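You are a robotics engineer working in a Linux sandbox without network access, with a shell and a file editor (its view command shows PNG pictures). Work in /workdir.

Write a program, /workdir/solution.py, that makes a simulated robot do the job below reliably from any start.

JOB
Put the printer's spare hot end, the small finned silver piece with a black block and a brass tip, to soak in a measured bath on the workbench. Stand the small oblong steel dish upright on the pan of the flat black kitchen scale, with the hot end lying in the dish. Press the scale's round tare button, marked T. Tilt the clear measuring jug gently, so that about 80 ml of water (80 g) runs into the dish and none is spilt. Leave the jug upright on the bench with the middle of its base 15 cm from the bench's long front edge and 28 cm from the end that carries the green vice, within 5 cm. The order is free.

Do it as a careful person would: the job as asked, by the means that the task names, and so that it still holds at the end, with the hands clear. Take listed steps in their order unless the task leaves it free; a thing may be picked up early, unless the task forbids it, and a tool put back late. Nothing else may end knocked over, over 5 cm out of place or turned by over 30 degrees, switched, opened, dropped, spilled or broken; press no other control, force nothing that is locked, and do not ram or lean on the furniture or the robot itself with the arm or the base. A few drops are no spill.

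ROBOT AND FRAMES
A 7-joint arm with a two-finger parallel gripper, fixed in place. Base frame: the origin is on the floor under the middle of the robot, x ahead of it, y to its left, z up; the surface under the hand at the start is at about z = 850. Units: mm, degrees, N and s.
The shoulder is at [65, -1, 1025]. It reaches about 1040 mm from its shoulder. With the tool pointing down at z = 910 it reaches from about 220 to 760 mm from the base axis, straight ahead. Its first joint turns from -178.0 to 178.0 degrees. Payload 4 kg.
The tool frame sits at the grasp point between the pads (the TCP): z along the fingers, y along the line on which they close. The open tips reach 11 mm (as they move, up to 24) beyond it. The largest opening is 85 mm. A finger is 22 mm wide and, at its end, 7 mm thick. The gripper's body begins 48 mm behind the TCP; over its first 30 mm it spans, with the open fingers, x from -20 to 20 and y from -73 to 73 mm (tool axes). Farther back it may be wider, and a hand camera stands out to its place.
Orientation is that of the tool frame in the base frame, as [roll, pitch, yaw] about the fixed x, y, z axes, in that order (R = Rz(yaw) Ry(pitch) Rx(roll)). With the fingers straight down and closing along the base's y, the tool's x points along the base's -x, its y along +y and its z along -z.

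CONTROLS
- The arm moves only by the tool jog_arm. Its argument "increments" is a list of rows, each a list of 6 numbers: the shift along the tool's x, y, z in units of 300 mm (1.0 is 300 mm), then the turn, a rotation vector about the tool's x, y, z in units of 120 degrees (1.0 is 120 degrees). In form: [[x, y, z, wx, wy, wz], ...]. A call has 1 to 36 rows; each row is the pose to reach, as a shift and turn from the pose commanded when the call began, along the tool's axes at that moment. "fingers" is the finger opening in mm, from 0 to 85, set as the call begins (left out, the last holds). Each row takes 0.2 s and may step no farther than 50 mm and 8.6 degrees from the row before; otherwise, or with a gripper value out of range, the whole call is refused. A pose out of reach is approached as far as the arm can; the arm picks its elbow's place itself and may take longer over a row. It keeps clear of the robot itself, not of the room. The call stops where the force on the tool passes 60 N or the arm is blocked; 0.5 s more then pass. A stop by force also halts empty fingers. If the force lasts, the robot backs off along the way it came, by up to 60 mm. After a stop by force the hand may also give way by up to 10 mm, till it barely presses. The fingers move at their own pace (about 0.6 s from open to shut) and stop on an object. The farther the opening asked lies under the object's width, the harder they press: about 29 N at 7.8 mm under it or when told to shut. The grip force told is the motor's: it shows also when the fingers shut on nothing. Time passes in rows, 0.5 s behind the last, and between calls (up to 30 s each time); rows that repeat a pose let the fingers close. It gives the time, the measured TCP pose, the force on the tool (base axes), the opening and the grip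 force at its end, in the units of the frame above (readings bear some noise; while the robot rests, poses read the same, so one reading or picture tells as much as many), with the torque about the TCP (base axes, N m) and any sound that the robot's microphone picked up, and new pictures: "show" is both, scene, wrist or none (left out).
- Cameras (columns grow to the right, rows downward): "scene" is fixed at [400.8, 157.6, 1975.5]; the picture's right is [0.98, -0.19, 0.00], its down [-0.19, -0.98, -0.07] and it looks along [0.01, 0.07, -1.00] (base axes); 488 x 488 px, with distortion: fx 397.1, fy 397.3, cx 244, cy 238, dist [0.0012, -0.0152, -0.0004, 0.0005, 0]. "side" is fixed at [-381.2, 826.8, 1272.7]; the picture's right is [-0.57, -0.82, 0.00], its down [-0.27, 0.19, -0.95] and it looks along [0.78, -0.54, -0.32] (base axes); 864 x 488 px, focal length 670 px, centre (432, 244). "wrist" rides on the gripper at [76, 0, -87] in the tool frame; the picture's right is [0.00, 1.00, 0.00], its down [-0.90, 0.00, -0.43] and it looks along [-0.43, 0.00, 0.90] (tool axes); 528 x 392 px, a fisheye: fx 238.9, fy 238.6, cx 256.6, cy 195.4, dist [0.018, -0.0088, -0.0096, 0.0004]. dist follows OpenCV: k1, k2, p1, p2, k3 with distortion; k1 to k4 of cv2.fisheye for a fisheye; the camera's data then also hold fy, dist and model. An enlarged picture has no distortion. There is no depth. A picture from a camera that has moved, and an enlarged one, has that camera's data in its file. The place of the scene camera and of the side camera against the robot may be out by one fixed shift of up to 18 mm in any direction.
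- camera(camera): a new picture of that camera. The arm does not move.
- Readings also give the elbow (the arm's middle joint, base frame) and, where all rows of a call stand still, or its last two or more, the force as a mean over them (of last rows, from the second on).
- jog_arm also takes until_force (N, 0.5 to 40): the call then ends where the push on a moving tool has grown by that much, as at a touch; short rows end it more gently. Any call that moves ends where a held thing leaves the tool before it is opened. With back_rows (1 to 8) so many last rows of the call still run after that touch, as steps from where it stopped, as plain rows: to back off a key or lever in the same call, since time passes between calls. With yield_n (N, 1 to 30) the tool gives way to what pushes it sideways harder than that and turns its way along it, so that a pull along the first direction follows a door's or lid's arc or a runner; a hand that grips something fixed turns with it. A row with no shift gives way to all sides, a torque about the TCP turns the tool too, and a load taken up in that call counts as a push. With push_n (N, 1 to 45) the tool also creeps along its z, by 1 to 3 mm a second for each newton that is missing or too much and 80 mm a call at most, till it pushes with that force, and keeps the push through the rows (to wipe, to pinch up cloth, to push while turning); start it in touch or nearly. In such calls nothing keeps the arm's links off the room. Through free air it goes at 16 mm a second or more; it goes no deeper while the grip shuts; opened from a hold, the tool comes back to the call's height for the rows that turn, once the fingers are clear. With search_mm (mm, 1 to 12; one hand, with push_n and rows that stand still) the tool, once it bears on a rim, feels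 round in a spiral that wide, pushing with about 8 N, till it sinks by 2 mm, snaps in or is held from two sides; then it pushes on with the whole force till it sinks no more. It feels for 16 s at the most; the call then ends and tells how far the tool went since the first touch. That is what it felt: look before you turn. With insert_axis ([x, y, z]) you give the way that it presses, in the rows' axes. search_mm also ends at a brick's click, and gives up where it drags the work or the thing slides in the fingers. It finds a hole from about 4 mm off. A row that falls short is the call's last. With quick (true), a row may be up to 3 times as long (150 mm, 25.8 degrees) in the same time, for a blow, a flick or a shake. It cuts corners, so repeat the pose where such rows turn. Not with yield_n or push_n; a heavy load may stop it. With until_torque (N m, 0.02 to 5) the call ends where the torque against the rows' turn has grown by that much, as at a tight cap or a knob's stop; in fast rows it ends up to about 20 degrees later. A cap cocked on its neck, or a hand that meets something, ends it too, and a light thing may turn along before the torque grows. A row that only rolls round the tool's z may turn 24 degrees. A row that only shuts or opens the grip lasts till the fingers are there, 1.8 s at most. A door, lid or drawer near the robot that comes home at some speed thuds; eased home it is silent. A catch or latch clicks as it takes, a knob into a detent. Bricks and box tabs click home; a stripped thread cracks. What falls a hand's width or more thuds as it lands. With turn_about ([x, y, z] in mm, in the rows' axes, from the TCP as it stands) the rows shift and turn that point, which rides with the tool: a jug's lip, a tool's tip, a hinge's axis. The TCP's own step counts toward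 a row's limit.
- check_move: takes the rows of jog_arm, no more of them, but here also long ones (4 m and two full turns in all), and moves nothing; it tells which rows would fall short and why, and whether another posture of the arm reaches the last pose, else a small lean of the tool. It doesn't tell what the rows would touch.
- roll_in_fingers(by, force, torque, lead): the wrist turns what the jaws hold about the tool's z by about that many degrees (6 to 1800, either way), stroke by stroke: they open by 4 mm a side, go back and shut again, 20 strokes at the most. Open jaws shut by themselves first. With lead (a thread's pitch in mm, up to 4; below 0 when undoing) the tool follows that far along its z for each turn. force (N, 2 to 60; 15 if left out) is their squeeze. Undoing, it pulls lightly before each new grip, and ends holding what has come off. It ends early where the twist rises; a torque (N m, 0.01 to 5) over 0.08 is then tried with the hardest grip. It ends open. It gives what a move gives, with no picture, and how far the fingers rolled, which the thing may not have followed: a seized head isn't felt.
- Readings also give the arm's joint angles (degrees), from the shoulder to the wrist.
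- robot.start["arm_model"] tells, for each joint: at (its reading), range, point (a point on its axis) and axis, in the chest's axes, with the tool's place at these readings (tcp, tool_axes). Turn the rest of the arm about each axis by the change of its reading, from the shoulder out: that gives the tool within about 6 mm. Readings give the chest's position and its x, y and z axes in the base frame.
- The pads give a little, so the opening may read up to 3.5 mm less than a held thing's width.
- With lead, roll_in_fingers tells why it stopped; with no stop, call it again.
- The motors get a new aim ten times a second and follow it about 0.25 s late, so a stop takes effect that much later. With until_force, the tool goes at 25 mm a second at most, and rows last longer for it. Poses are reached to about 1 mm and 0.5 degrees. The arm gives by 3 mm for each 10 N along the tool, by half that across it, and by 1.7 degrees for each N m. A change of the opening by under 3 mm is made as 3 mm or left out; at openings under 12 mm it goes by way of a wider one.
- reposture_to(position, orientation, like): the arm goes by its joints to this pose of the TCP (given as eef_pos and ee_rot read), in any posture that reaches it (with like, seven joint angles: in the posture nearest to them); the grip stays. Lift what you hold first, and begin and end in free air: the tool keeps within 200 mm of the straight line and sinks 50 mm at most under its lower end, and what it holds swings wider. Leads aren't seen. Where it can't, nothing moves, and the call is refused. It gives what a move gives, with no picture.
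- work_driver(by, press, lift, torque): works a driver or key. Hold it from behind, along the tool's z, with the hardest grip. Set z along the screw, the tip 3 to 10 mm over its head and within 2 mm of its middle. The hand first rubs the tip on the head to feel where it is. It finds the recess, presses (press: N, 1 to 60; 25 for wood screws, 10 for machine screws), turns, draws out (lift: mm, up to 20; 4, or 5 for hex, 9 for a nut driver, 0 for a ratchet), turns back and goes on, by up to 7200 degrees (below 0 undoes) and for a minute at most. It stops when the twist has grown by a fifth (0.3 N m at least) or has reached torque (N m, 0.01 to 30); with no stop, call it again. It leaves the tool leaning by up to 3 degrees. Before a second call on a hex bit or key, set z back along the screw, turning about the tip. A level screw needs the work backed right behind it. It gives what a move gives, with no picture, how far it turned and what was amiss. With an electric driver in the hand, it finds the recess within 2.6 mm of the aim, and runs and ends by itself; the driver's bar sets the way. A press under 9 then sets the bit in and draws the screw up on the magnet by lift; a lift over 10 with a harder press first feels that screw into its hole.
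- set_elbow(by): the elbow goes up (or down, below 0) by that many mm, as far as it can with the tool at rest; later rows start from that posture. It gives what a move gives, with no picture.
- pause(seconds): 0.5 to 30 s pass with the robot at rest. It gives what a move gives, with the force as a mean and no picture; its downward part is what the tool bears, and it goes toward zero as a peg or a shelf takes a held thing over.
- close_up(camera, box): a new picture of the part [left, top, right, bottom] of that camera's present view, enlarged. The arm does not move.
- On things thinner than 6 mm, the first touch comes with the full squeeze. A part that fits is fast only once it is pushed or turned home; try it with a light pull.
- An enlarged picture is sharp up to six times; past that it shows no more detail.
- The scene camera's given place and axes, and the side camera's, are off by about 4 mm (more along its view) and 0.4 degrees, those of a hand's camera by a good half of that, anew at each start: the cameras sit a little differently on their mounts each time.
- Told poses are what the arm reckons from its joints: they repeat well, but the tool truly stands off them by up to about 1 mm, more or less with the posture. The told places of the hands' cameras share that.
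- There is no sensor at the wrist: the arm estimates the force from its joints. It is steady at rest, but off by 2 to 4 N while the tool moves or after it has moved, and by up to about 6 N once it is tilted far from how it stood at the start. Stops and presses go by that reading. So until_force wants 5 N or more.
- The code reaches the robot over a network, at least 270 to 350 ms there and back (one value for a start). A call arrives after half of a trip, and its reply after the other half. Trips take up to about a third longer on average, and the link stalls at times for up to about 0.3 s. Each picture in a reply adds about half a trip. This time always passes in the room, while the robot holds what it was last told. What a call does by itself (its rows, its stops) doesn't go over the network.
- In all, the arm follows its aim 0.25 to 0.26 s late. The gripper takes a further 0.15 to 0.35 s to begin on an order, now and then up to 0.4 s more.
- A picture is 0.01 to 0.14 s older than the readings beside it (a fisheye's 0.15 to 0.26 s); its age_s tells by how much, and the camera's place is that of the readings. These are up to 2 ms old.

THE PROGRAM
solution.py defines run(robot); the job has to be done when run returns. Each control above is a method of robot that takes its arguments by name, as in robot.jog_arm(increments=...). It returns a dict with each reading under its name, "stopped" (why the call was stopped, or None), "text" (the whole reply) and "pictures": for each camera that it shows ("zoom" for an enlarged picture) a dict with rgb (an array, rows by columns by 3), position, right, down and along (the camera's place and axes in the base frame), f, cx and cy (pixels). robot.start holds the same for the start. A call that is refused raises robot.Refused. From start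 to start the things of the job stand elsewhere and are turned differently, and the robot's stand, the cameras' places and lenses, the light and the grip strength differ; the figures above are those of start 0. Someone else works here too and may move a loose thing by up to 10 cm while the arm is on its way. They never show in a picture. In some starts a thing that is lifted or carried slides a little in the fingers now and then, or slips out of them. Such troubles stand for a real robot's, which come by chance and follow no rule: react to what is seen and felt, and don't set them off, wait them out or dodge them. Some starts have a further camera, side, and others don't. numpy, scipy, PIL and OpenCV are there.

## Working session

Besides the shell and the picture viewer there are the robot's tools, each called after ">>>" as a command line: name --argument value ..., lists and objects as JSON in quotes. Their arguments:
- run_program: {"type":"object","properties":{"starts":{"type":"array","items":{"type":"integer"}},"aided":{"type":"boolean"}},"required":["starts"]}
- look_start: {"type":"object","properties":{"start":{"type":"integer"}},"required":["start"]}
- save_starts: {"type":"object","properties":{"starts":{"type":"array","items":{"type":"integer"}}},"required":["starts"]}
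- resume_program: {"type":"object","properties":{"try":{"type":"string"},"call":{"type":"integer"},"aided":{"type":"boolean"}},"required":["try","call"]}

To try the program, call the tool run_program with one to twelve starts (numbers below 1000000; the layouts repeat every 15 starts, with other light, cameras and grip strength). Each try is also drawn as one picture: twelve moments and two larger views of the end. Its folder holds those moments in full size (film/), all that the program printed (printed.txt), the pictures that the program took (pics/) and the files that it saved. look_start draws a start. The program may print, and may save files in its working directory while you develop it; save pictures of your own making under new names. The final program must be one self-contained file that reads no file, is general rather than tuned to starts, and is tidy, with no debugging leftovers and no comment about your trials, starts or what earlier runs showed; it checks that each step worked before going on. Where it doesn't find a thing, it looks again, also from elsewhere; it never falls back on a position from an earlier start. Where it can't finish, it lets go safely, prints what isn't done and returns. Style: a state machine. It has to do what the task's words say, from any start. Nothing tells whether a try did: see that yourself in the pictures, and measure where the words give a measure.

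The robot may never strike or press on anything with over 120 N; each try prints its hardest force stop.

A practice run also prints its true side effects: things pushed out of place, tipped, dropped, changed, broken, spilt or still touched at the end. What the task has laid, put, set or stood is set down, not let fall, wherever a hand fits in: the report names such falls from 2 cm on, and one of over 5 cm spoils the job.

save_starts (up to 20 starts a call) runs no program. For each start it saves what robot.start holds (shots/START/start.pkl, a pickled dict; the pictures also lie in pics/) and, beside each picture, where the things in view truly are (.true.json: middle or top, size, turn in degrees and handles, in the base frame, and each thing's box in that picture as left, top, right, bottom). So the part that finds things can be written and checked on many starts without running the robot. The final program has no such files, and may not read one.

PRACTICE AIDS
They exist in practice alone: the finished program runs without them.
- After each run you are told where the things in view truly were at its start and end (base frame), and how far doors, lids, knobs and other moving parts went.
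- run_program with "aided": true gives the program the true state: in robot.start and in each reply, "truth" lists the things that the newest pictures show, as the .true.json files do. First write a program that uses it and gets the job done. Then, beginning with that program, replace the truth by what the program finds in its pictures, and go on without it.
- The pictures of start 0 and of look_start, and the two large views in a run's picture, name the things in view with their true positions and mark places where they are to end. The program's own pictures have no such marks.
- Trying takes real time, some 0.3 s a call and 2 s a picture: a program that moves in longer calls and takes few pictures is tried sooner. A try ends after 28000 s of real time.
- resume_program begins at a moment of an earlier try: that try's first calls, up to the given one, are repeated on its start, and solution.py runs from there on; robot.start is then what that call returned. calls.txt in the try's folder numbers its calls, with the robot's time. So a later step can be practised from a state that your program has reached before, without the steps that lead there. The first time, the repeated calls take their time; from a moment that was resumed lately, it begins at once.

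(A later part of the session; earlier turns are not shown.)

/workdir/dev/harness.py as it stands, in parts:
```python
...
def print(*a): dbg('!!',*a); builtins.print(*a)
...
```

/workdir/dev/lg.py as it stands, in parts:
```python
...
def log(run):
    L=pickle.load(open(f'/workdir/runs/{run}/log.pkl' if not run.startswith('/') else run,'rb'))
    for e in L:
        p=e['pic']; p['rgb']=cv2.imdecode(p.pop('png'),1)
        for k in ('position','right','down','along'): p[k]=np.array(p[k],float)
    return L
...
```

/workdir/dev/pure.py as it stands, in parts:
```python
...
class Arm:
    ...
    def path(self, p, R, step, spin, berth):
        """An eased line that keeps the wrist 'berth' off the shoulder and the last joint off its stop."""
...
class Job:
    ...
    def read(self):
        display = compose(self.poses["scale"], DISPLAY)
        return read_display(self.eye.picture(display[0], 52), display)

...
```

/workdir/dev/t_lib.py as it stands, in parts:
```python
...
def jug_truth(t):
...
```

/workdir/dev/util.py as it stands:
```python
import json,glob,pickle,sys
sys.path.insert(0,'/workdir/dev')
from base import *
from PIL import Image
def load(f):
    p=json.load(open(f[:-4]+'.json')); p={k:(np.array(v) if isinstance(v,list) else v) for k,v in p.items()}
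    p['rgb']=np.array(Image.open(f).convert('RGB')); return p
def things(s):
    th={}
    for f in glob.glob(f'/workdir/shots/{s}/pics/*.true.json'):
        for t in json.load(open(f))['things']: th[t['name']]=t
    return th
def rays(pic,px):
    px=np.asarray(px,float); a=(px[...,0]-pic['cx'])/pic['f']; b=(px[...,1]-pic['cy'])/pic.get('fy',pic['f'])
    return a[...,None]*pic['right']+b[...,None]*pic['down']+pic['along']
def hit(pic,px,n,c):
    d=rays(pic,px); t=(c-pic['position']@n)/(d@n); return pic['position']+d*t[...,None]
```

>>> resume_program --try "041_start55" --call 70 --aided true

```text
start 55: the program ran to its end; ended at 204 s after 25 calls; force stops 0; side effects: flux dish is still touched; picture: runs/042_start55/film.png
truly, at the start (base frame, mm): spare hot end middle [527.0, 267.0, 861.0], turned -105.0 degrees; steel dish middle [389.0, 216.0, 864.0], turned -23.0 degrees; kitchen scale tare button middle [171.0, 564.0, 869.0], slid to -0.0 (shut 0.0, open 2.0); measuring jug middle [650.0, 226.0, 922.0], turned -45.0 degrees; workbench top [368.0, 382.0, 850.0], turned -135.0 degrees; kitchen scale pan top [206.0, 677.0, 868.0], turned -45.0 degrees; small bolt middle [550.0, 187.0, 854.0], turned 65.0 degrees; printed gear middle [636.0, 106.0, 854.0], turned -135.0 degrees; felt applicator middle [728.0, 92.0, 872.0], turned -125.0 degrees; nail brush middle [417.0, 332.0, 867.0], turned -53.0 degrees; sponge middle [745.0, 7.0, 866.0]; purple battery cell middle [514.0, 362.0, 859.0], turned -142.0 degrees; green battery cell middle [479.0, 397.0, 859.0], turned -130.0 degrees; bath dial middle [752.0, 272.0, 887.0], turned to 0.0 degrees (shut 0.0, open 120.0); bed glue tin middle [788.0, 173.0, 860.0], turned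 -135.0 degrees; red wire end middle [346.0, 383.0, 851.0], turned -75.0 degrees
truly, at the end (base frame, mm): spare hot end middle [203.0, 690.0, 883.0], turned -45.0 degrees; steel dish middle [209.0, 685.0, 882.0], turned -45.0 degrees; kitchen scale tare button middle [171.0, 564.0, 869.0], slid to -0.0 (shut 0.0, open 2.0); measuring jug middle [653.0, 226.0, 922.0], turned -46.0 degrees; workbench top [368.0, 382.0, 850.0], turned -135.0 degrees; kitchen scale pan top [206.0, 677.0, 868.0], turned -45.0 degrees; kitchen scale middle [193.0, 664.0, 859.0], turned -45.0 degrees; paste dabber middle [97.0, 738.0, 875.0], turned -115.0 degrees; dryer dial middle [123.0, 802.0, 892.0], turned to 0.0 degrees (shut 0.0, open 270.0); hot plate dial middle [353.0, 658.0, 880.0], turned to 0.0 degrees (shut 0.0, open 220.0); small bolt middle [45.0, 676.0, 854.0], turned -60.0 degrees; small bolt middle [237.0, 527.0, 854.0], turned -5.0 degrees; sanding block middle [35.0, 778.0, 865.0], turned -135.0 degrees; half printed block middle [350.0, 591.0, 858.0], turned -108.0 degrees; reflow hot plate middle [389.0, 743.0, 890.0], turned -135.0 degrees; small bolt middle [226.0, 490.0, 854.0], turned -115.0 degrees
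truly, parts that move: kitchen scale tare button slides from 0 (shut) to 2 (open) mm: -0 at the start, -0 to -0 on the way, -0 at the end; bath dial turns from 0 (shut) to 120 (open) degrees: 0 at the start, 0 to 0 on the way, 0 at the end; dryer dial turns from 0 (shut) to 270 (open) degrees: 0 at the start, 0 to 0 on the way, 0 at the end; hot plate dial turns from 0 (shut) to 220 (open) degrees: 0 at the start, 0 to 0 on the way, 0 at the end
start gap 22.8 ff 35.0 z 908.0 [('spare hot end', [204.0, 690.0, 884.0]), ('steel dish', [210.0, 686.0, 882.0])]
open 25.8 gap 26.4 ff 0.0 z 908.0 [('spare hot end', [204.0, 689.0, 883.0]), ('steel dish', [209.0, 685.0, 882.0])]
  up gap 26.4 ff 0.1 z 919.6 [('spare hot end', [204.0, 689.0, 883.0]), ('steel dish', [209.0, 685.0, 882.0])]
  down gap 26.4 ff 0.2 z 908.0 [('spare hot end', [204.0, 689.0, 883.0]), ('steel dish', [209.0, 685.0, 882.0])]
open 29 gap 28.7 ff 0.0 z 908.5 [('spare hot end', [204.0, 689.0, 883.0]), ('steel dish', [209.0, 685.0, 882.0])]
  up gap 28.7 ff 0.0 z 919.5 [('spare hot end', [203.0, 690.0, 894.0]), ('steel dish', [208.0, 685.0, 893.0])]
  down gap 28.7 ff 0.1 z 908.6 [('spare hot end', [204.0, 690.0, 883.0]), ('steel dish', [209.0, 685.0, 882.0])]
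open 32 gap 31.7 ff 0.0 z 908.5 [('spare hot end', [204.0, 690.0, 883.0]), ('steel dish', [209.0, 685.0, 882.0])]
  up gap 31.7 ff 0.1 z 920.9 [('spare hot end', [204.0, 689.0, 895.0]), ('steel dish', [210.0, 685.0, 894.0])]
  down gap 31.7 ff 0.0 z 908.1 [('spare hot end', [203.0, 690.0, 883.0]), ('steel dish', [209.0, 686.0, 882.0])]
open 35 gap 36.0 ff 0.1 z 907.9 [('spare hot end', [203.0, 690.0, 883.0]), ('steel dish', [209.0, 686.0, 882.0])]
  up gap 35.6 ff 0.1 z 918.8 [('spare hot end', [203.0, 689.0, 894.0]), ('steel dish', [209.0, 685.0, 893.0])]
  down gap 35.6 ff 0.1 z 908.2 [('spare hot end', [203.0, 690.0, 883.0]), ('steel dish', [209.0, 685.0, 882.0])]
```

```bash
cd /workdir; for s in 54 63; do echo "#### $s"; grep -n -A200 '== fetch_jug' runs/041_start$s/out.txt | grep -v 'read #' | cut -c1-170 | head -90; done
```

```text
#### 54
68:== fetch_jug t=299 cpu=67 [ 256.8  455.4 1144.1] gap 0.0 q [ 39.  12. -18.  82. -18.  68.  20.]
69-    #44 look_for locate jug 0.79 [718.5 162.8 850. ] -46 off 6 err [2.  0.7] 0
70-    pinch gap 7.5
71-    #45 figures 0.34
72-== bring_jug t=324 cpu=69 [ 665.3  144.  1022. ] gap 8.1 q [  0.  52.   5.  37. -34. 100. -66.]
73-    #46 figures 0.14
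74-    #46 figures 0.16
75-    track_jug ((115, 32, 22), array([-3., -1.,  0.]), 8.1)
76-    #47 figures 0.32
77-    #47 figures 0.34
78-    track_jug (array([120. ,  34. ,  -9.5]), array([-3., -1.,  0.]), 4.1)
79-!! bring jug: the jug has slid too far in the fingers
80-== recover t=330 cpu=70 [ 589.8   74.2 1054.9] gap 6.4 q [ -7.  38.   6.  60. -34.  95. -58.]
81-    #48 figures 0.10
82-    #48 figures 0.02
83-    track_jug (array([120. ,  34. ,  -9.5]), array([-3., -1.,  0.]), 6.4)
84-    #49 figures 0.11
85-    #49 figures 0.10
86-    track_jug (array([120. ,  34. ,  -9.5]), array([-3., -1.,  0.]), 6.4)
87-== inspect t=342 cpu=70 [ 515.1    1.4 1096.8] gap 29.9 q [-15.  29.   7.  68. -32. 101. -51.]
88-    #50 look_for locate scale 0.83 [265.7 594.2 850. ] -45 off 1 err [0.4 2.1] 0
89-    #51 look_for locate dish 0.98 [289.4 614.  868. ] -45 off 0 err [1.7 1.7] -0
90-    #52 look_for locate hot end 1.02 [284.7 618.3 872. ] -46 off 6 err [1.7 0.7] -1
94:== fetch_jug t=364 cpu=75 [ 256.7  456.6 1143.5] gap 0.0 q [ 49.  12.  -6.  82. -20.  70.  22.]
95-    #56 look_for locate jug 0.33 [537.6  -4.4 850. ] -52 off 39 err [37.4  9.3] -14
96-    #58 look_for locate jug 0.56 [503.6  10.4 850. ] -38 off 5 err [1.5 0. ] 0
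97-    pinch gap 8.1
98-    #59 figures 0.31
99-== bring_jug t=391 cpu=77 [ 454.8  -15.4 1016.9] gap 8.1 q [ -5.  29.  22.  84. -30.  95. -26.]
100-    #60 figures 0.30
101-    #60 figures 0.31
102-    track_jug (array([114. ,  31.5,  22. ]), array([-3.,  0., -2.]), 8.1)
103-    #61 figures 0.33
104-    #61 figures 0.34
105-    track_jug (array([120. ,  27. ,  15.5]), array([-3.,  0., -2.]), 6.4)
106-    #62 figures 0.35
107-    #62 figures 0.39
108-    track_jug (array([120.,  27.,  15.]), array([-3.,  0., -2.]), 6.1)
109-    #63 figures 0.41
110-    #63 figures 0.47
111-    track_jug (array([120. ,  26.5,  15. ]), array([-3.,  0., -2.]), 6.1)
112-    #64 figures 0.40
113-    #64 figures 0.45
114-    track_jug (array([120.,  27.,  15.]), array([-3.,  0., -2.]), 6.1)
115-    #65 figures 0.38
116-    #65 figures 0.43
117-    track_jug (array([121. ,  26.5,  15.5]), array([-3.,  0., -2.]), 6.1)
118-    #66 dish front 0.88 [ 0.  -1.7  0. ] 0.0
119-== pour t=418 cpu=79 [ 301.7  537.9 1025.3] gap 6.1 q [  69.   30.   -1.   72.    8.   65. -140.]
139-== top_up t=460 cpu=80 [ 281.7  554.7 1002.9] gap 6.1 q [  80.   37.    5.   65.   16.   73. -151.]
148-== top_up t=479 cpu=80 [ 283.7  554.2 1004.4] gap 6.1 q [  79.   36.    4.   66.   16.   72. -150.]
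151-== set_jug t=482 cpu=81 [ 283.5  554.3 1004.4] gap 6.1 q [  79.   36.    4.   66.   15.   72. -150.]
152-    #96 figures 0.38
153-    #96 figures 0.44
154-    track_jug (array([121. ,  25.5,  16. ]), array([-3.,  0., -2.]), 6.1)
155-    #97 figures 0.37
156-    #97 figures 0.37
157-    track_jug (array([121. ,  25.5,  16. ]), array([-3.,  0., -2.]), 6.1)
158-    #98 figures 0.32
159-    #98 figures 0.34
160-    track_jug (array([121. ,  25.5,  16.5]), array([-3.,  0., -2.]), 6.1)
161-    #99 figures 0.39
162-    #99 figures 0.39
163-    track_jug (array([121. ,  25.5,  16. ]), array([-3.,  0., -2.]), 6.1)
164-    lower early 4.1 gap 6.1
165-== inspect t=517 cpu=81 [ 592.3 -118.7 1039. ] gap 29.9 q [-15.  44.  23.  49. -35. 105. -42.]
166-    #100 look_for locate scale 0.84 [265.7 593.  850. ] -45 off 1 err [1.2 1.2] 0
170-== check_jug t=530 cpu=82 [ 256.3  455.5 1144.3] gap 0.0 q [ 40.  12. -17.  82. -18.  69.  20.]
171-    #104 look_for locate jug 0.72 [ 647.1 -106.   850. ] -50 off 2 err [ 0.8 -0.8] -1
172-== report t=537 cpu=83 [ 554.6  -90.7 1142.9] gap 0.0 q [ 2. 11. 16. 80. -4. 69.  4.]
173-!! The job is done.
174-goal [ 645.6 -105.5  850. ]
#### 63
42:== fetch_jug t=235 cpu=68 [ 180.5  523.5 1137.7] gap 0.0 q [71. 11. -7. 84.  2. 57. -1.]
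43-    #31 look_for locate jug 0.79 [712.7 241.  850. ] -46 off 3 err [-4.4  3. ] 0
44-    pinch gap 7.6
45-    #32 figures 0.50
46-== bring_jug t=262 cpu=70 [ 660.   223.  1016.6] gap 7.6 q [ 10.  52.  15.  39. -43.  97. -70.]
47-    #33 figures 0.46
48-    #33 figures 0.51
49-    track_jug (array([115. ,  32.5,  20.5]), array([-2., -5., -1.]), 7.6)
50-    #34 figures 0.10
51-    #34 figures 0.11
52-    track_jug (array([115. ,  32.5,  20.5]), array([-2., -5., -1.]), 2.7)
53-    #35 figures 0.11
54-    #35 figures 0.12
55-    track_jug (array([115. ,  32.5,  20.5]), array([-2., -5., -1.]), 2.7)
56-    #36 figures 0.12
57-    #36 figures 0.11
58-    track_jug (array([115. ,  32.5,  20.5]), array([-2., -5., -1.]), 3.0)
59-    #37 figures 0.14
60-    #37 figures 0.15
61-    track_jug (array([115. ,  32.5,  20.5]), array([-2., -5., -1.]), 3.0)
62-    #38 figures 0.15
63-    #38 figures 0.15
64-    track_jug (array([115. ,  32.5,  20.5]), array([-2., -5., -1.]), 3.0)
65-    #39 figures 0.18
66-    #39 figures 0.19
67-    track_jug (array([115. ,  38. ,   4.5]), array([-2., -5., -1.]), 3.0)
68-!! bring jug: the jug has slid too far in the fingers
69-== recover t=289 cpu=72 [ 304.   587.8 1042.2] gap 4.2 q [  59.   30.   -1.   73.  -20.   56. -114.]
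70-    #40 figures 0.09
71-    #40 figures 0.05
72-    track_jug (array([115. ,  38. ,   4.5]), array([-2., -5., -1.]), 3.4)
73-    #41 figures 0.13
74-    #41 figures 0.12
75-    track_jug (array([115. ,  38. ,   4.5]), array([-2., -5., -1.]), 3.0)
76-    #42 figures 0.18
77-    #42 figures 0.19
78-    track_jug (array([108. ,  47.5,   5.5]), array([-2., -5., -1.]), 3.0)
79-== inspect t=308 cpu=73 [ 164.3  394.5 1089. ] gap 30.0 q [ 34.   0.  -9. 117. -54.  60. -72.]
80-    #43 look_for locate scale 0.89 [258.2 666.2 850. ] -45 off 2 err [-4.9 -1.8] 0
81-    #44 look_for locate dish 0.94 [272.8 686.3 868. ] -44 off 1 err [4.6 1.3] 1
82-    #45 look_for locate hot end 0.96 [266.2 689.3 872. ] -44 off 7 err [-3.7 -1.6] -2
85:== fetch_jug t=328 cpu=77 [ 179.8  524.7 1137.6] gap 0.0 q [ 68.  11. -11.  84.   3.  57.  -2.]
86-    #48 look_for locate jug 0.55 [183.8 421.  850. ] -28 off 29 err [-4.1  1.1] -0
87-    pinch gap 7.6
88-    #49 figures 0.41
89-== bring_jug t=351 cpu=77 [ 139.9  386.6 1017. ] gap 5.7 q [ 60.   5.   5. 116. -38.  53. -82.]
90-    #50 figures 0.36
91-    #50 figures 0.37
92-    track_jug (array([122. ,  31.5,   6. ]), array([-3., -5.,  3.]), 5.7)
93-!! bring jug: the jug has slid too far in the fingers
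94-== recover t=351 cpu=78 [ 139.9  386.6 1017. ] gap 5.7 q [ 60.   5.   5. 116. -38.  53. -82.]
95-    #51 figures 0.40
96-    #51 figures 0.40
97-    track_jug (array([123. ,  31.5,   6.5]), array([-3., -5.,  3.]), 5.7)
98-== inspect t=365 cpu=78 [ 137.9  387.3 1074.5] gap 30.0 q [ 60.   1.   4. 109. -32.  61. -91.]
99-    #52 look_for locate scale 0.91 [259.4 666.2 850. ] -45 off 1 err [-4.1 -1. ] 0
100-    #53 look_for locate dish 0.94 [273.8 686.3 868. ] -44 off 1 err [3.9 0.6] 1
101-    #54 look_for locate hot end 0.96 [266.2 689.3 872. ] -43 off 8 err [-3.7 -1.6] -1
104:== fetch_jug t=382 cpu=82 [ 180.8  525.3 1137.3] gap 0.0 q [ 62.  12. -18.  83.   6.  57.  -4.]
105-    #57 look_for locate jug 0.62 [176.8 427.3 850. ] -16 off 8 err [-4.8  1. ] 1
106-    pinch gap 7.2
107-    #58 figures 0.43
108-== bring_jug t=405 cpu=84 [ 139.7  384.9 1016.3] gap 7.2 q [ 54.   9.  -1. 112. -36.  60. -72.]
109-    #59 figures 0.37
110-    #59 figures 0.44
111-    track_jug (array([114.,  33.,  21.]), array([-2., -7.,  3.]), 7.2)
112-    #60 figures 0.43
113-    #60 figures 0.47
114-    track_jug (array([113.,  34.,  20.]), array([-2., -7.,  3.]), 7.2)
115-    #61 figures 0.46
116-    #61 figures 0.47
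117-    track_jug (array([112.,  34.,  20.]), array([-2., -7.,  3.]), 7.2)
118-    #62 figures 0.51
119-    #62 figures 0.51
120-    track_jug (array([112. ,  34.5,  18. ]), array([-2., -7.,  3.]), 7.2)
121-    #63 figures 0.49
122-    #63 figures 0.55
123-    track_jug (array([113. ,  33.5,  20. ]), array([-2., -7.,  3.]), 7.2)
124-    #64 figures 0.54
125-    #64 figures 0.59
126-    track_jug (array([114. ,  33. ,  20.5]), array([-2., -7.,  3.]), 7.2)
127-    #65 dish front 0.70 [3.5 3.3 0. ] 0.0
128-== pour t=429 cpu=86 [ 291.4  602.2 1024.7] gap 7.2 q [  77.   36.   17.   62.  -13.   67. -121.]
133-    #70 figures 0.54
134-    #70 figures 0.58
135-    track_jug (array([114. ,  33. ,  20.5]), array([-2., -7.,  3.]), 6.8)
153-    #88 figures 0.49
154-    #88 figures 0.53
155-    track_jug (array([115. ,  27. ,  23.5]), array([-2., -7.,  3.]), 6.5)
164-    #97 figures 0.51
```

```bash
cd /workdir/dev; cat t12.py; grep -h -A4 '== lay_hot_end' ../runs/0[34]*/out.txt | grep 'lower early' | awk '{print $5}' | sort -n | tr '\n' ' '; python3 - <<'E'
import pickle,numpy as np
for s,rng in ((54,range(44,51)),(63,list(range(31,44))+[49,50,51])):
    L=pickle.load(open('../runs/041_start%d/log.pkl'%s,'rb'))
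    for i in rng:
        t=L[i]['truth']; j=t.get('measuring jug')
        print(s,L[i]['tag'],L[i]['p'],L[i]['gap'],j and (j['centre'],j['yaw'],j['tilt'],j['foot_top_z']))
E
```

```text
from lg import log
import sys
from scipy.optimize import least_squares
exec(open('pure.py').read()); src=open('t_lib.py').read(); exec(src[src.index('def jug_truth'):])
np.set_printoptions(precision=1,suppress=True,linewidth=170)
for r in sys.argv[1:]:
  for e in log(r):
    t=e['truth'].get('measuring jug')
    if t and ('figures' in e['tag'] or 'bring' in e['tag']):
        o,Q,x=jug_truth(t); h,G=Q.T@(e['p']-o),Q.T@e['R']
        f=least_squares(lambda c:np.r_[rim_grip(*c)[0]-h,2*turn_vector(G.T@rim_grip(*c)[1])],RIM_GRIPS[0])
        d=e['poses']['dish']; print(e['tag'][:22],'rim',f.x,'res',f.fun,'tilt',t['tilt'],'lip',d[1].T@(o+Q@LIP-d[0]),'gap',e['gap'])
22.0 22.0 22.0 22.0 22.0 22.0 22.0 22.0 22.0 22.0 22.0 22.0 22.0 22.0 22.0 22.0 22.0 22.0 22.1 22.1 22.4 22.4 22.8 54 44 fetch_jug/find/look_for [ 620.3  141.6 1140.6] 0.0 ([726.0, 154.0, 922.0], -46.0, 0, [850.0, 995.0])
54 45 fetch_jug/see_figures [666.6 144.8 973. ] 7.5 ([728.0, 153.0, 923.0], -47.0, 0, [850.0, 996.0])
54 46 bring_jug/carry/track_jug/see_figures [ 665.3  144.  1022. ] 8.1 ([727.0, 163.0, 925.0], -36.0, 3, [849.0, 1000.0])
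54 47 bring_jug/carry/track_jug/see_figures [ 594.2   72.7 1017.6] 4.1 ([652.0, 91.0, 925.0], -36.0, 4, [846.0, 1005.0])
54 48 recover/free_hand/carry/track_jug/see_figures [ 589.8   74.2 1054.9] 6.4 ([623.0, 86.0, 946.0], -41.0, 23, [841.0, 1052.0])
54 49 recover/free_hand/carry/track_jug/see_figures [ 515.6    1.7 1048.3] 6.4 ([548.0, 14.0, 939.0], -41.0, 23, [832.0, 1045.0])
54 50 inspect/find/look_for [ 232.5  491.9 1144.1] 0.0 ([513.0, 3.0, 922.0], -38.0, 0, [850.0, 995.0])
63 31 fetch_jug/find/look_for [ 619.4  207.6 1142. ] 0.0 ([723.0, 226.0, 922.0], -46.0, 0, [850.0, 995.0])
63 32 fetch_jug/see_figures [662.  222.4 972. ] 7.6 ([724.0, 233.0, 923.0], -40.0, 0, [850.0, 996.0])
63 33 bring_jug/carry/track_jug/see_figures [ 660.   223.  1016.6] 7.6 ([721.0, 235.0, 966.0], -39.0, 2, [891.0, 1041.0])
63 34 bring_jug/carry/track_jug/see_figures [ 584.2  143.2 1020.6] 2.7 ([649.0, 164.0, 927.0], -34.0, 5, [846.0, 1008.0])
63 35 bring_jug/carry/track_jug/see_figures [ 505.1   65.2 1017.6] 2.7 ([569.0, 83.0, 923.0], -33.0, 1, [848.0, 998.0])
63 36 bring_jug/carry/track_jug/see_figures [ 162.5  401.2 1018.2] 3.0 ([227.0, 418.0, 923.0], -32.0, 1, [849.0, 998.0])
63 37 bring_jug/carry/track_jug/see_figures [ 245.4  484.7 1023.2] 3.0 ([308.0, 497.0, 926.0], -31.0, 5, [848.0, 1005.0])
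63 38 bring_jug/carry/track_jug/see_figures [ 325.9  567.7 1023.6] 3.0 ([389.0, 579.0, 927.0], -31.0, 6, [847.0, 1007.0])
63 39 bring_jug/follow_slide/track_jug/see_figures [ 305.8  588.6 1024.1] 3.0 ([380.0, 586.0, 935.0], -32.0, 14, [839.0, 1030.0])
63 40 recover/free_hand/carry/track_jug/see_figures [ 324.1  567.9 1043.5] 3.4 ([369.0, 561.0, 935.0], -35.0, 23, [842.0, 1028.0])
63 41 recover/free_hand/carry/track_jug/see_figures [ 242.8  485.4 1040.6] 3.0 ([291.0, 490.0, 932.0], -32.0, 16, [839.0, 1025.0])
63 42 recover/free_hand/carry/track_jug/see_figures [ 161.6  402.  1035. ] 3.0 ([212.0, 419.0, 928.0], -28.0, 11, [839.0, 1018.0])
63 43 inspect/find/look_for [ 229.4  562.5 1145.5] 0.0 ([199.0, 412.0, 922.0], -27.0, 0, [850.0, 995.0])
63 49 fetch_jug/see_figures [141.7 388.2 973.3] 7.6 ([196.0, 419.0, 923.0], -21.0, 1, [850.0, 997.0])
63 50 bring_jug/carry/track_jug/see_figures [ 139.9  386.6 1017. ] 5.7 ([194.0, 421.0, 948.0], -16.0, 0, [875.0, 1021.0])
63 51 recover/free_hand/carry/track_jug/see_figures [ 139.9  386.6 1017. ] 5.7 ([194.0, 421.0, 948.0], -16.0, 0, [875.0, 1021.0])
```

```bash
cd /workdir/dev; python3 - <<'E'
import pickle,cv2,numpy as np
ims=[]
for s,rng in ((54,range(45,50)),(63,[32,34,35,37,39,40,42,49,50,51])):
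    L=pickle.load(open('../runs/041_start%d/log.pkl'%s,'rb'))
    for i in rng:
        im=cv2.resize(cv2.imdecode(L[i]['pic']['png'],1),(360,360)); cv2.putText(im,'%d #%d'%(s,i),(5,20),0,0.6,(255,255,0),2); ims.append(im)
cv2.imwrite('m0.png',np.vstack([np.hstack(ims[i:i+5]) for i in (0,5,10)])[...,::-1])
E
```

```text
(no output)
```

View /workdir/dev/m0.png

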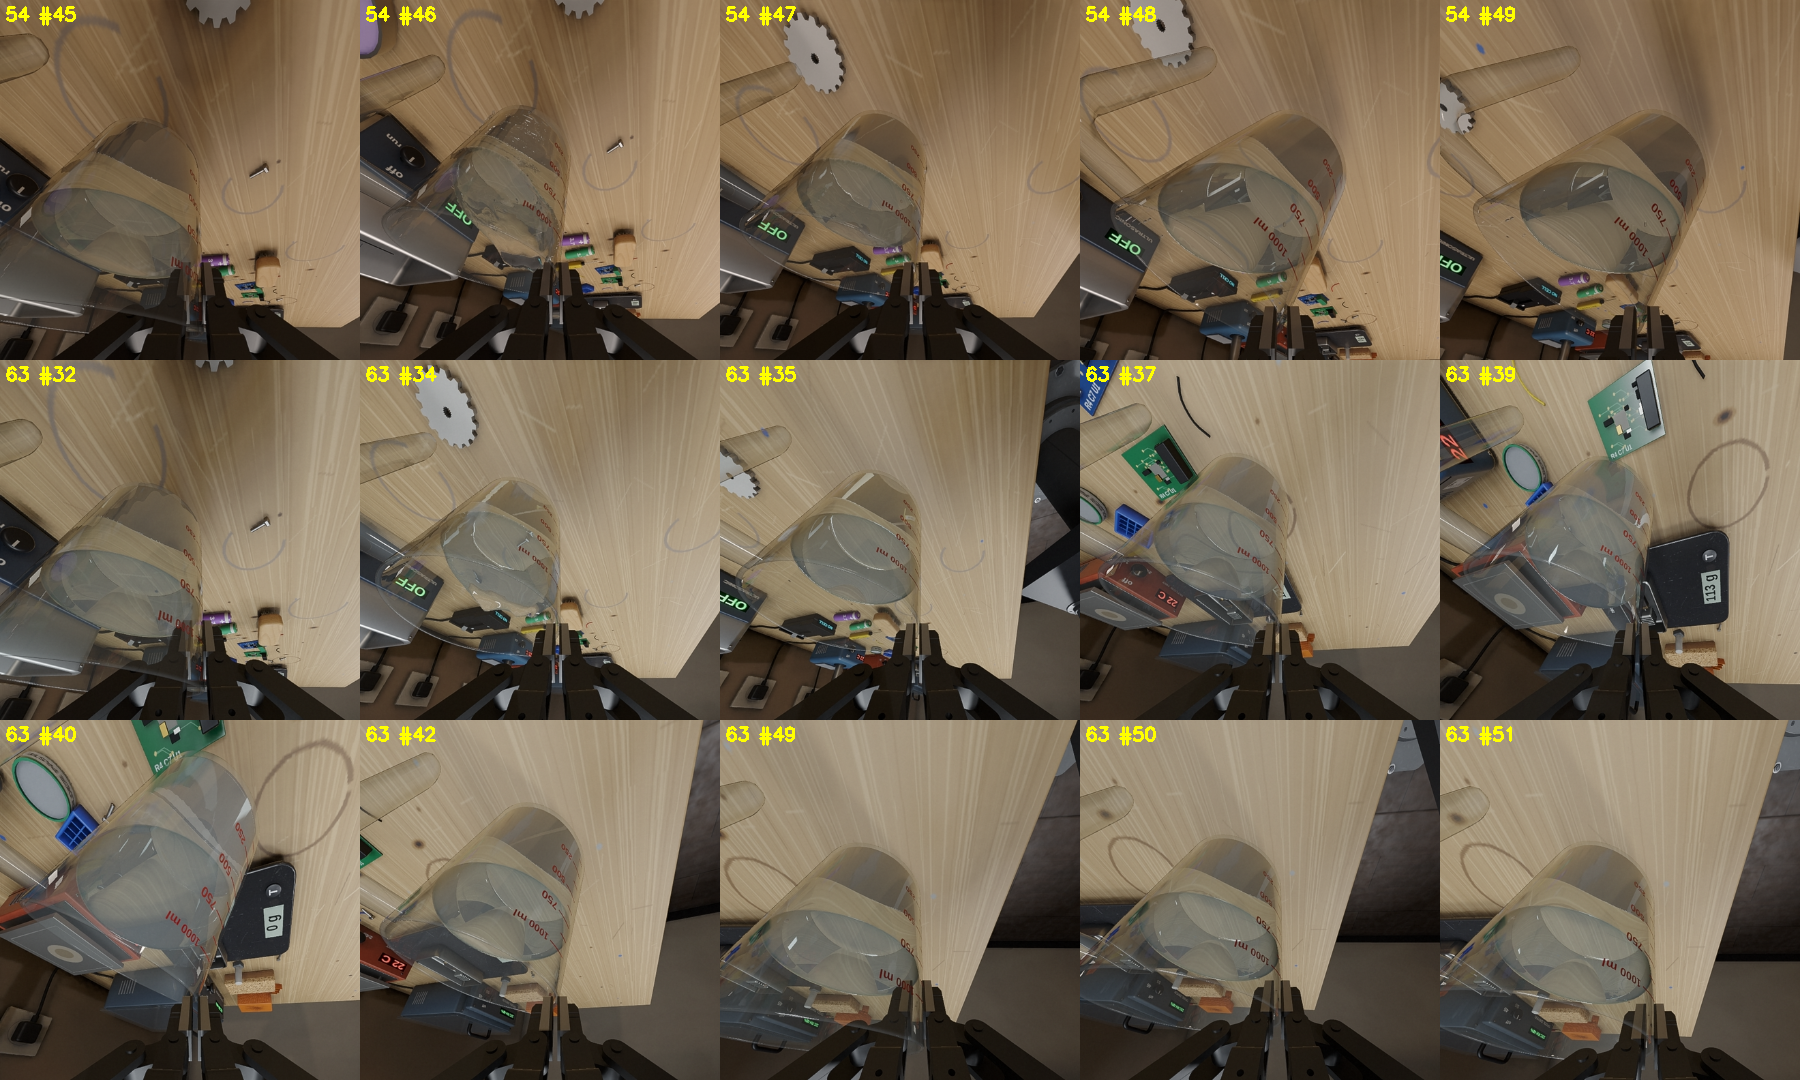

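```bash
cd /workdir/dev; cat > t29.py <<'E'
from lg import log
import sys,glob,os,pickle
from scipy.optimize import least_squares
exec(open('pure.py').read()); src=open('t_lib.py').read(); exec(src[src.index('def jug_truth'):])
np.set_printoptions(precision=0,suppress=True,linewidth=170)
for d in sorted(glob.glob('../runs/0[234]*_start*')):
    if not os.path.exists(d+'/log.pkl'): continue
    try: L=pickle.load(open(d+'/log.pkl','rb'))
    except Exception: continue
    s=''; last=None
    for e in L:
        t=e['truth'].get('measuring jug')
        if t and 'figures' in e['tag'] and e['p'] is not None:
            o,Q,x=jug_truth(t); h,G=Q.T@(e['p']-o),Q.T@e['R']
            depth=145-h[2]
            st=e['tag'].split()[1].split('/')[0]
            if st=='fetch_jug': s+=' |'; last=depth; n=0
            n+=1
            if last is not None and abs(depth-last)>4: s+=' %s%d:%.0f>%.0f'%(st[:3],n,last,depth)
            last=depth
    if s: print(d[8:],s)
E
python3 t29.py; sed -n '/def jug_truth/,$p' t_lib.py
```

```text
020_start8  |
021_start0  |
021_start1  | | set6:22>18
021_start2  | bri2:22>5
021_start20  | bri4:21>17
021_start22  | | bri3:21>14 set5:13>9
021_start25  | |
021_start28  | |
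021_start3  | | set5:18>11
022_start20  | bri3:22>16 set5:17>9 | set5:19>14
022_start25  | | bri2:22>17 bri4:19>13 set5:13>5 |
027_start22  | set2:22>5 | set12:18>12
027_start25  | | bri5:22>17 | bri4:21>5 bri5:5>10 bri6:10>4 set11:4>-3 | set11:14>4
027_start31  | |
027_start34  |
027_start36  | | pou9:23>18 set12:16>21 set15:21>16
027_start41  |
027_start42  |
027_start44  | bri4:23>-7
028_start49  |
029_start2  | set12:24>18
029_start44  |
029_start45  |
029_start47  |
029_start49  |
035_start53  | set11:21>25
035_start54  | bri5:20>16
035_start55  |
035_start56  | bri5:23>18
035_start57  |
035_start58  | bri2:21>-7 rec4:-6>-12 rec5:-12>-7 rec6:-7>-14 | bri3:23>-7 | set12:20>6
035_start63  |
035_start64  |
035_start66  | bri9:18>23
041_start25  | bri4:22>15 pou13:15>11 | pou8:15>19 | | set13:19>15
041_start49  |
041_start53  |
041_start54  | bri2:23>-26 bri3:-26>-15 | bri3:23>13
041_start55  |
041_start56  |
041_start57  | pou10:26>22
041_start58  | bri3:23>-4 rec4:-4>-0 |
041_start63  | bri3:23>-20 | bri2:23>4 | set13:23>16
041_start64  |
041_start65  |
041_start66  | |
def jug_truth(t):
    c=np.array(t['centre']); h=np.array(t['handles'][0])
    best=None
    for s in (-5,5):
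        def res(x):
            Q=turn(UP,x[2])@turn([0,1,0],x[1])@turn([1,0,0],x[0]); ext=np.abs(Q[2])@t['size']/2
            return np.r_[c+Q@[80,0,8]-h,np.degrees(np.arccos(min(1,Q[2,2])))-t['tilt'],x[2]-t['yaw'],2*ext-np.diff(t['foot_top_z'])]
        r=least_squares(res,[s,-t['tilt']*.9,t['yaw']])
        if best is None or r.cost<best.cost: best=r
    x=best.x; Q=turn(UP,x[2])@turn([0,1,0],x[1])@turn([1,0,0],x[0]); return c+Q@[-13.5,0,-72.5],Q,x
```

```bash
cd /workdir/dev; cat p_see.py; cat lg.py | head -30
```

```text
# ---------------------------------------------------------------- pictures

def ramp(x, zero, one):
    return np.clip((x - zero) / (one - zero), 0, 1)


def tint_of(rgb):
    """Red and blue against green, which does not change with the exposure."""
    rgb = cv2.GaussianBlur(rgb.astype(np.float32), (0, 0), 0.8) + 8
    return np.log(rgb[..., ::2] / rgb[..., 1:2])


def wood_tint(rgb):
    """The commonest warm tint among a picture's brighter pixels."""
    tint = tint_of(rgb)[rgb[..., 1] > np.percentile(rgb[..., 1], 45)]
    counts, reds, blues = np.histogram2d(*tint.T, bins=60, range=[[-0.3, 0.9], [-1.0, 0.2]])
    counts *= ramp(reds[:-1, None] - blues[None, :-1], -0.1, 0.3)
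    i, j = np.unravel_index(ndimage.gaussian_filter(counts, 2).argmax(), counts.shape)
    return np.median(tint[np.hypot(*(tint - [reds[i] + 0.01, blues[j] + 0.01]).T) < 0.07], axis=0)


def hand_mask(pic, p, R, gap):
    """1 where a wrist picture shows the room, 0 where it shows the hand or nothing."""
    mask = np.ones(pic["rgb"].shape[:2], np.uint8)
    if pic.get("model") == "fisheye":
        rows, cols = np.indices(mask.shape)
        mask[np.hypot(cols - pic["cx"], rows - pic["cy"]) > 1.06 * pic["f"]] = 0
    g = gap / 2
    parts = [[(12, g, 23), (12, g + 10, 23), (12, g, -15), (12, g + 10, -15)],
             [(14, g + 3, 8), (14, g + 15, 8), (14, g + 2, -45), (14, g + 19, -45)],
             [(18, g + 3, -30), (18, g + 28, -24), (18, 68, -68), (18, 68, -95), (18, 0, -95)],
             [(30, 0, -56), (30, 45, -56), (30, 45, -85), (30, 0, -85)]]
    share = np.linspace(0, 1, 5)[:, None, None, None]
    for part in parts:
        for side in (1, -1):
            corners = np.array([(x * s, y * side, z) for x, y, z in part for s in (1, -1)])
            points = (corners[:, None] * share + corners * (1 - share)).reshape(-1, 3)
            pixels = np.clip(project(pic, p + points @ R.T), -3000, 3000)
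            cv2.fillConvexPoly(mask, cv2.convexHull(pixels.astype(np.int32)), 0)
    return mask


class View:
    """A picture, and for each pixel how much it looks like wood, steel, ink and so on."""

    def __init__(self, pic, tint, seen=None):
        self.pic = pic
        rgb = pic["rgb"].astype(np.float32)
        seen = np.ones(rgb.shape[:2], np.float32) if seen is None else seen.astype(np.float32)
        shade = rgb.mean(axis=2)
        light = shade / np.percentile(shade[seen > 0] if seen.any() else shade, 80).clip(1)
        colour = tint_of(rgb) - np.float32(tint) + np.float32([0.11, -0.2])     # zero is grey
        warmth, stray = colour @ np.float32([0.48, -0.88]), colour @ np.float32([0.88, 0.48])
        plain = ramp(np.abs(stray), 0.12, 0.06)
        grey = plain * ramp(warmth, 0.2, 0.12) * ramp(warmth, -0.2, -0.1)
        self.layers = {
            "seen": seen,
            "shade": np.log(light + 0.15),
            "wood": plain * ramp(warmth, 0.12, 0.19) * ramp(warmth, 0.6, 0.45) * ramp(light, 0.35, 0.5),
            "grey": grey,
            "not grey": 1 - grey,
            "murky": plain * ramp(warmth, 0.23, 0.18) * ramp(warmth, 0.02, 0.08) * ramp(light, 0.35, 0.5),
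            "dark": ramp(light, 0.55, 0.35),
            "light": ramp(light, 0.4, 0.8),
            "red": ramp(stray, -0.03, 0.3),
            "green": ramp(-stray, 0.2, 0.3),
        }

    def sample(self, name, points):
        """A layer at a grid of base-frame points."""
        return cv2.remap(self.layers[name], project(self.pic, points).astype(np.float32), None, cv2.INTER_LINEAR)

    def maps(self, centre, half, step, names, contrast=1):
        """Layers laid onto a level square, 'step' mm to the cell; edges as twice their angle."""
        fine = int(np.ceil(step * np.clip(self.pic["f"] / (self.pic["position"][2] - centre[2]), 0.5, 2.5)))
        size = 2 * half + 1
        xs = ((np.arange(size * fine) + 0.5) / fine - size / 2) * step
        grid = centre + xs[:, None, None] * np.eye(3)[0] + xs[None, :, None] * np.eye(3)[1]
        pixels = project(self.pic, grid).astype(np.float32)
        out = {name: cv2.remap(self.layers[name], pixels, None, cv2.INTER_LINEAR)
               for name in {"seen", "shade", *names} if name in self.layers}
        seen, shade = cv2.erode(out.pop("seen"), np.ones((5, 5))), cv2.GaussianBlur(out.pop("shade"), (0, 0), 0.7)
        if "edge" in names:
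            gx, gy = np.gradient(shade)
            power = gx * gx + gy * gy + contrast ** 2
            out["cos"], out["sin"] = (gx * gx - gy * gy) / power, 2 * gx * gy / power
        if "crest" in names or "groove" in names:
            relief = (shade - cv2.GaussianBlur(shade, (0, 0), 2 * fine / step)) / contrast
            out["crest"], out["groove"] = ramp(relief, 0.3, 1.3), ramp(-relief, 0.3, 1.3)
        out = {name: layer * seen for name, layer in out.items()}
        out["hidden"] = 1 - seen
        return {name: cv2.resize(cv2.GaussianBlur(layer, (0, 0), 0.5 * fine + 0.3), (size, size),
                                 interpolation=cv2.INTER_AREA) for name, layer in out.items()}


# ------------------------------------------------------------------ shapes
# A shape is a list of marks: (layer, weight, height, points). Points are x, y and, on an
# edge, the direction across it.

def outline(points):
    points = np.asarray(points, float)
    along = np.roll(points, -1, axis=0) - np.roll(points, 1, axis=0)
    return np.column_stack([points, np.arctan2(-along[:, 0], along[:, 1])])


def oblong(length, width, radius, count=48):
    """The outline of a rectangle with round corners."""
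    angles = np.radians(np.arange(0.5, 360))
    rays = np.column_stack([np.cos(angles), np.sin(angles)])
    dense = np.sign(rays) * [length / 2 - radius, width / 2 - radius] + radius * rays
    dense = np.vstack([dense, dense[:1]])
    way = np.r_[0, np.cumsum(np.linalg.norm(np.diff(dense, axis=0), axis=1))]
    at = np.linspace(0, way[-1], 8 * count, endpoint=False)
    return outline(np.column_stack([np.interp(at, way, dense[:, k]) for k in (0, 1)]))[::8]


def circle(radius, count=36):
    return oblong(2 * radius, 2 * radius, radius, count)


def patch(xs, ys, across=0):
    return np.array([(x, y, np.radians(across)) for x in xs for y in ys], float)


def jug_rim(angles):
    """Points of the jug's rim, at angles from its handle."""
    every = np.arange(360)
    radii = 59 + 13 * np.exp(-((every - 180) / 17) ** 2)
    return outline(radii[:, None] * np.column_stack([np.cos(np.radians(every)), np.sin(np.radians(every))]))[list(angles)]


def sides(weight, z, points, layer="edge"):
    """An oblong's outline as four marks, so that each side has to be there."""
    side = np.round(points[:, 2] / (np.pi / 2)) % 4
    return [(layer, weight / 4, z, points[side == k]) for k in range(4)]


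DISH_FLOOR = patch(range(-45, 46, 15), (-20, 0, 20))
DISH_RIM = oblong(113, 58, 8)
PAN = patch(range(-70, 71, 35), range(-60, 91, 30))
FINS = patch(range(-28, -4, 3), (-7, 0, 7))
GROOVES = patch(range(-29, -8, 4), (-7, -2, 2, 7))
BLOCK = patch((10, 15, 20), (-4, 0, 4))
WATER = np.vstack([circle(46, 14), circle(25, 7)])
HOT_END = [("grey", 1, 21, FINS), ("light", 0.5, 21, FINS), ("dark", 1, 17, BLOCK), ("grey", 0.5, 17, BLOCK)]
BRASS = [("not grey", 0.5, 13, patch((5, 28, 30), (-1, 1)))]
STRIPES = [("groove", 1.5, 21, GROOVES), ("crest", 1.5, 21, GROOVES + [2, 0, 0]), ("edge", 1, 21, GROOVES + [1, 0, 0])]
ALONE = sides(3, 11, oblong(80, 44, 12, 28) - [3, 0, 0], "wood")
UPTURNED = [("grey", 1.7, 21, FINS), ("light", 0.5, 21, FINS), ("not grey", 1, 20, BLOCK),
            *sides(2, 21, oblong(26, 21, 2, 24) - [18, 0, 0]), *sides(1.5, 20, oblong(22, 17, 1, 20) + [13, 0, 0])]
SCALE = sides(2, 17, oblong(168, 218, 20)) + [
    ("dark", 0.5, 17, PAN), ("grey", 1, 17, PAN), ("light", 0.3, 17, patch(range(-26, 27, 13), (-94, -78))),
    ("not grey", 1, 17, oblong(195, 245, 30, 24))]
DISH = sides(3, 28, DISH_RIM) + [("grey", 2, 28, DISH_FLOOR), ("light", 0.2, 28, DISH_FLOOR)]
DISH_CORNER = np.array([point for point in oblong(113, 58, 8, 240) if point[0] > 49 and point[1] < -21])
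DISH_FRONT = [("crest", 1, 28, patch(range(first, first + 26, 5), [-29])) for first in (-42, -10, 22)] + [
    ("crest", 1, 28, DISH_CORNER), ("edge", 1, 28, DISH_CORNER), ("dark", 1, 28, patch(range(-45, 60, 10), (-34, -42)))]
JUG = [("edge", 2, 144, jug_rim(range(-140, 141, 7))), ("edge", 0.5, 144, jug_rim(range(155, 180, 3))),
       ("edge", 0.5, 144, jug_rim(range(181, 206, 3))), ("edge", 0.5, 133, patch(range(64, 89, 6), (-11.4, 11.4), 90))]

# name: marks, the least contrast of an edge, and the search's steps in mm and in degrees
SHAPES = {
    "scale, far": (SCALE, 0.04, 5, 6),
    "scale": (SCALE, 0.04, 4, 4),
    "scale, close": (SCALE + sides(1, 17, oblong(61, 25, 1, 28) + [0, -86, 0]), 0.04, 1.2, 1),
    "dish, far": (DISH + [("not grey", 1.5, 14, oblong(140, 85, 20, 24))], 0.05, 3, 6),
    "dish": (DISH + sides(1.5, 28, DISH_RIM, "crest"), 0.05, 2, 4),
    "dish, close": (DISH + sides(3, 28, DISH_RIM, "crest"), 0.05, 1, 1),
    "dish front": (DISH_FRONT, 0.08, 1.2, 2),
    "hot end, far": (HOT_END + ALONE + [("edge", 0.3, 21, FINS)], 0.06, 2, 12),
    "hot end": (HOT_END + BRASS + [("edge", 1.5, 21, part) for part in np.split(FINS, 3)], 0.08, 2, 10),
    "hot end, close": (HOT_END + BRASS + STRIPES, 0.08, 0.7, 2),
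    "upturned hot end, far": (UPTURNED + ALONE, 0.06, 2, 12),
    "upturned hot end": (UPTURNED + BRASS, 0.03, 2, 10),
    "upturned hot end, close": (UPTURNED + BRASS + [("groove", 1, 18, patch([24], range(-6, 7, 3)))], 0.03, 0.7, 2),
    "jug, far": ([("edge", 1, 75, circle(54)), ("murky", 2, 75, WATER), ("not grey", 1, 75, circle(70, 24))], 0.015, 4, 360),
    "jug": (JUG, 0.01, 2, 3),
    "jug, close": (JUG, 0.01, 0.8, 1),
}


def match(view, shape, centre, reach, yaw=0, swing=180, count=1):
    """The best places for a shape that stands within 'reach' of 'centre': (score, place, yaw)."""
    marks, contrast, step, spin = SHAPES[shape]
    n, yaws = int(reach / step), yaw + np.arange(-swing, swing + 0.1, spin)
    margin = int(max(np.hypot(*points[:, :2].T).max() for *_, points in marks) / step) + 2
    maps = {z: view.maps(centre + z * UP, n + margin, step, {m[0] for m in marks if m[2] == z}, contrast)
            for z in {m[2] for m in marks}}
    scores = np.zeros((len(yaws), 2 * n + 1, 2 * n + 1), np.float32)
    for score, heading in zip(scores, yaws):
        for layer, weight, z, points in marks:
            total, hidden = np.zeros_like(score), np.zeros_like(score)
            cells = margin + np.round(points[:, :2] @ turn(UP, heading)[:2, :2].T / step).astype(int)
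            for (i, j), angle in zip(cells, 2 * (points[:, 2] + np.radians(heading))):
                parts = {"cos": np.cos(angle), "sin": np.sin(angle)} if layer == "edge" else {layer: 1}
                for part, share in parts.items():
                    total += float(share) * maps[z][part][i:i + 2 * n + 1, j:j + 2 * n + 1]
                hidden += maps[z]["hidden"][i:i + 2 * n + 1, j:j + 2 * n + 1]
            score += weight * np.log(np.maximum(total + 0.12 * hidden, 0) / (len(points) - 0.6 * hidden) + 0.05)
    best, found = np.exp(scores.max(axis=0) / sum(m[1] for m in marks)), []
    for _ in range(count):
        i, j = np.unravel_index(best.argmax(), best.shape)
        found.append((float(best[i, j]), centre + step * np.array([i - n, j - n, 0]), yaws[scores[:, i, j].argmax()]))
        rows, cols = np.indices(best.shape)
        best[np.hypot(rows - i, cols - j) * step < 30] = 0
    if "upturned " + shape in SHAPES:
        found += match(view, "upturned " + shape, centre, reach, yaw, swing, count)
    return sorted(found, key=lambda fit: -fit[0])[:count]


def locate(view, shape, centre, reach, yaw=0, swing=180, before=None):
    """A rough search, then close ones round its best places and, a little favoured, round the pose known before."""
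    _, _, step, spin = SHAPES[shape]
    seeds = [(0, place, heading) for _, place, heading in match(view, shape, centre, reach, yaw, swing, count=3)]
    if before and np.linalg.norm(before[0] - centre) < reach:
        seeds.append((0.08, at_height(before[0], centre[2]), bearing(before[1][:, 0])))
    fits = []
    for (favour, place, heading), rise in product(seeds, (-4, 0, 4)):       # the camera's height is a little off
        score, place, heading = match(view, shape + ", close", place + rise * UP, 3 * step, heading, 1.5 * spin)[0]
        fits.append((score + favour, at_height(place, centre[2]), heading))
    return max(fits, key=lambda fit: fit[0])
from util import *
def log(run):
    L=pickle.load(open(f'/workdir/runs/{run}/log.pkl' if not run.startswith('/') else run,'rb'))
    for e in L:
        p=e['pic']; p['rgb']=cv2.imdecode(p.pop('png'),1)
        for k in ('position','right','down','along'): p[k]=np.array(p[k],float)
    return L
def sheet(ims,out,cols,cell,labels=None):
    ims=[np.float32(i) for i in ims]
    ims=[cv2.resize(np.dstack([i]*3) if i.ndim==2 else i,(cell,int(i.shape[0]*cell/i.shape[1])),interpolation=cv2.INTER_AREA if i.shape[1]>cell else cv2.INTER_LINEAR) for i in ims]
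    h=max(i.shape[0] for i in ims); S=np.zeros((h*((len(ims)+cols-1)//cols),cell*cols,3),np.uint8)
    for k,i in enumerate(ims):
        i=np.ascontiguousarray(np.clip(i,0,255).astype(np.uint8))
        if labels: cv2.putText(i,str(labels[k]),(3,12),0,.42,(255,0,255),1,cv2.LINE_AA)
        S[h*(k//cols):h*(k//cols)+i.shape[0],cell*(k%cols):cell*(k%cols+1)]=i
    cv2.imwrite('/workdir/dev/'+out,S[...,::-1])
if __name__=='__main__':
    import re
    L=[e for r in sys.argv[4:] for e in log(r) if re.search(sys.argv[1],e['tag']+' '+e['cam'])]
    sheet([e['pic']['rgb'] for e in L],'m0.png',int(sys.argv[2]),int(sys.argv[3]),[e['tag'] for e in L])
```

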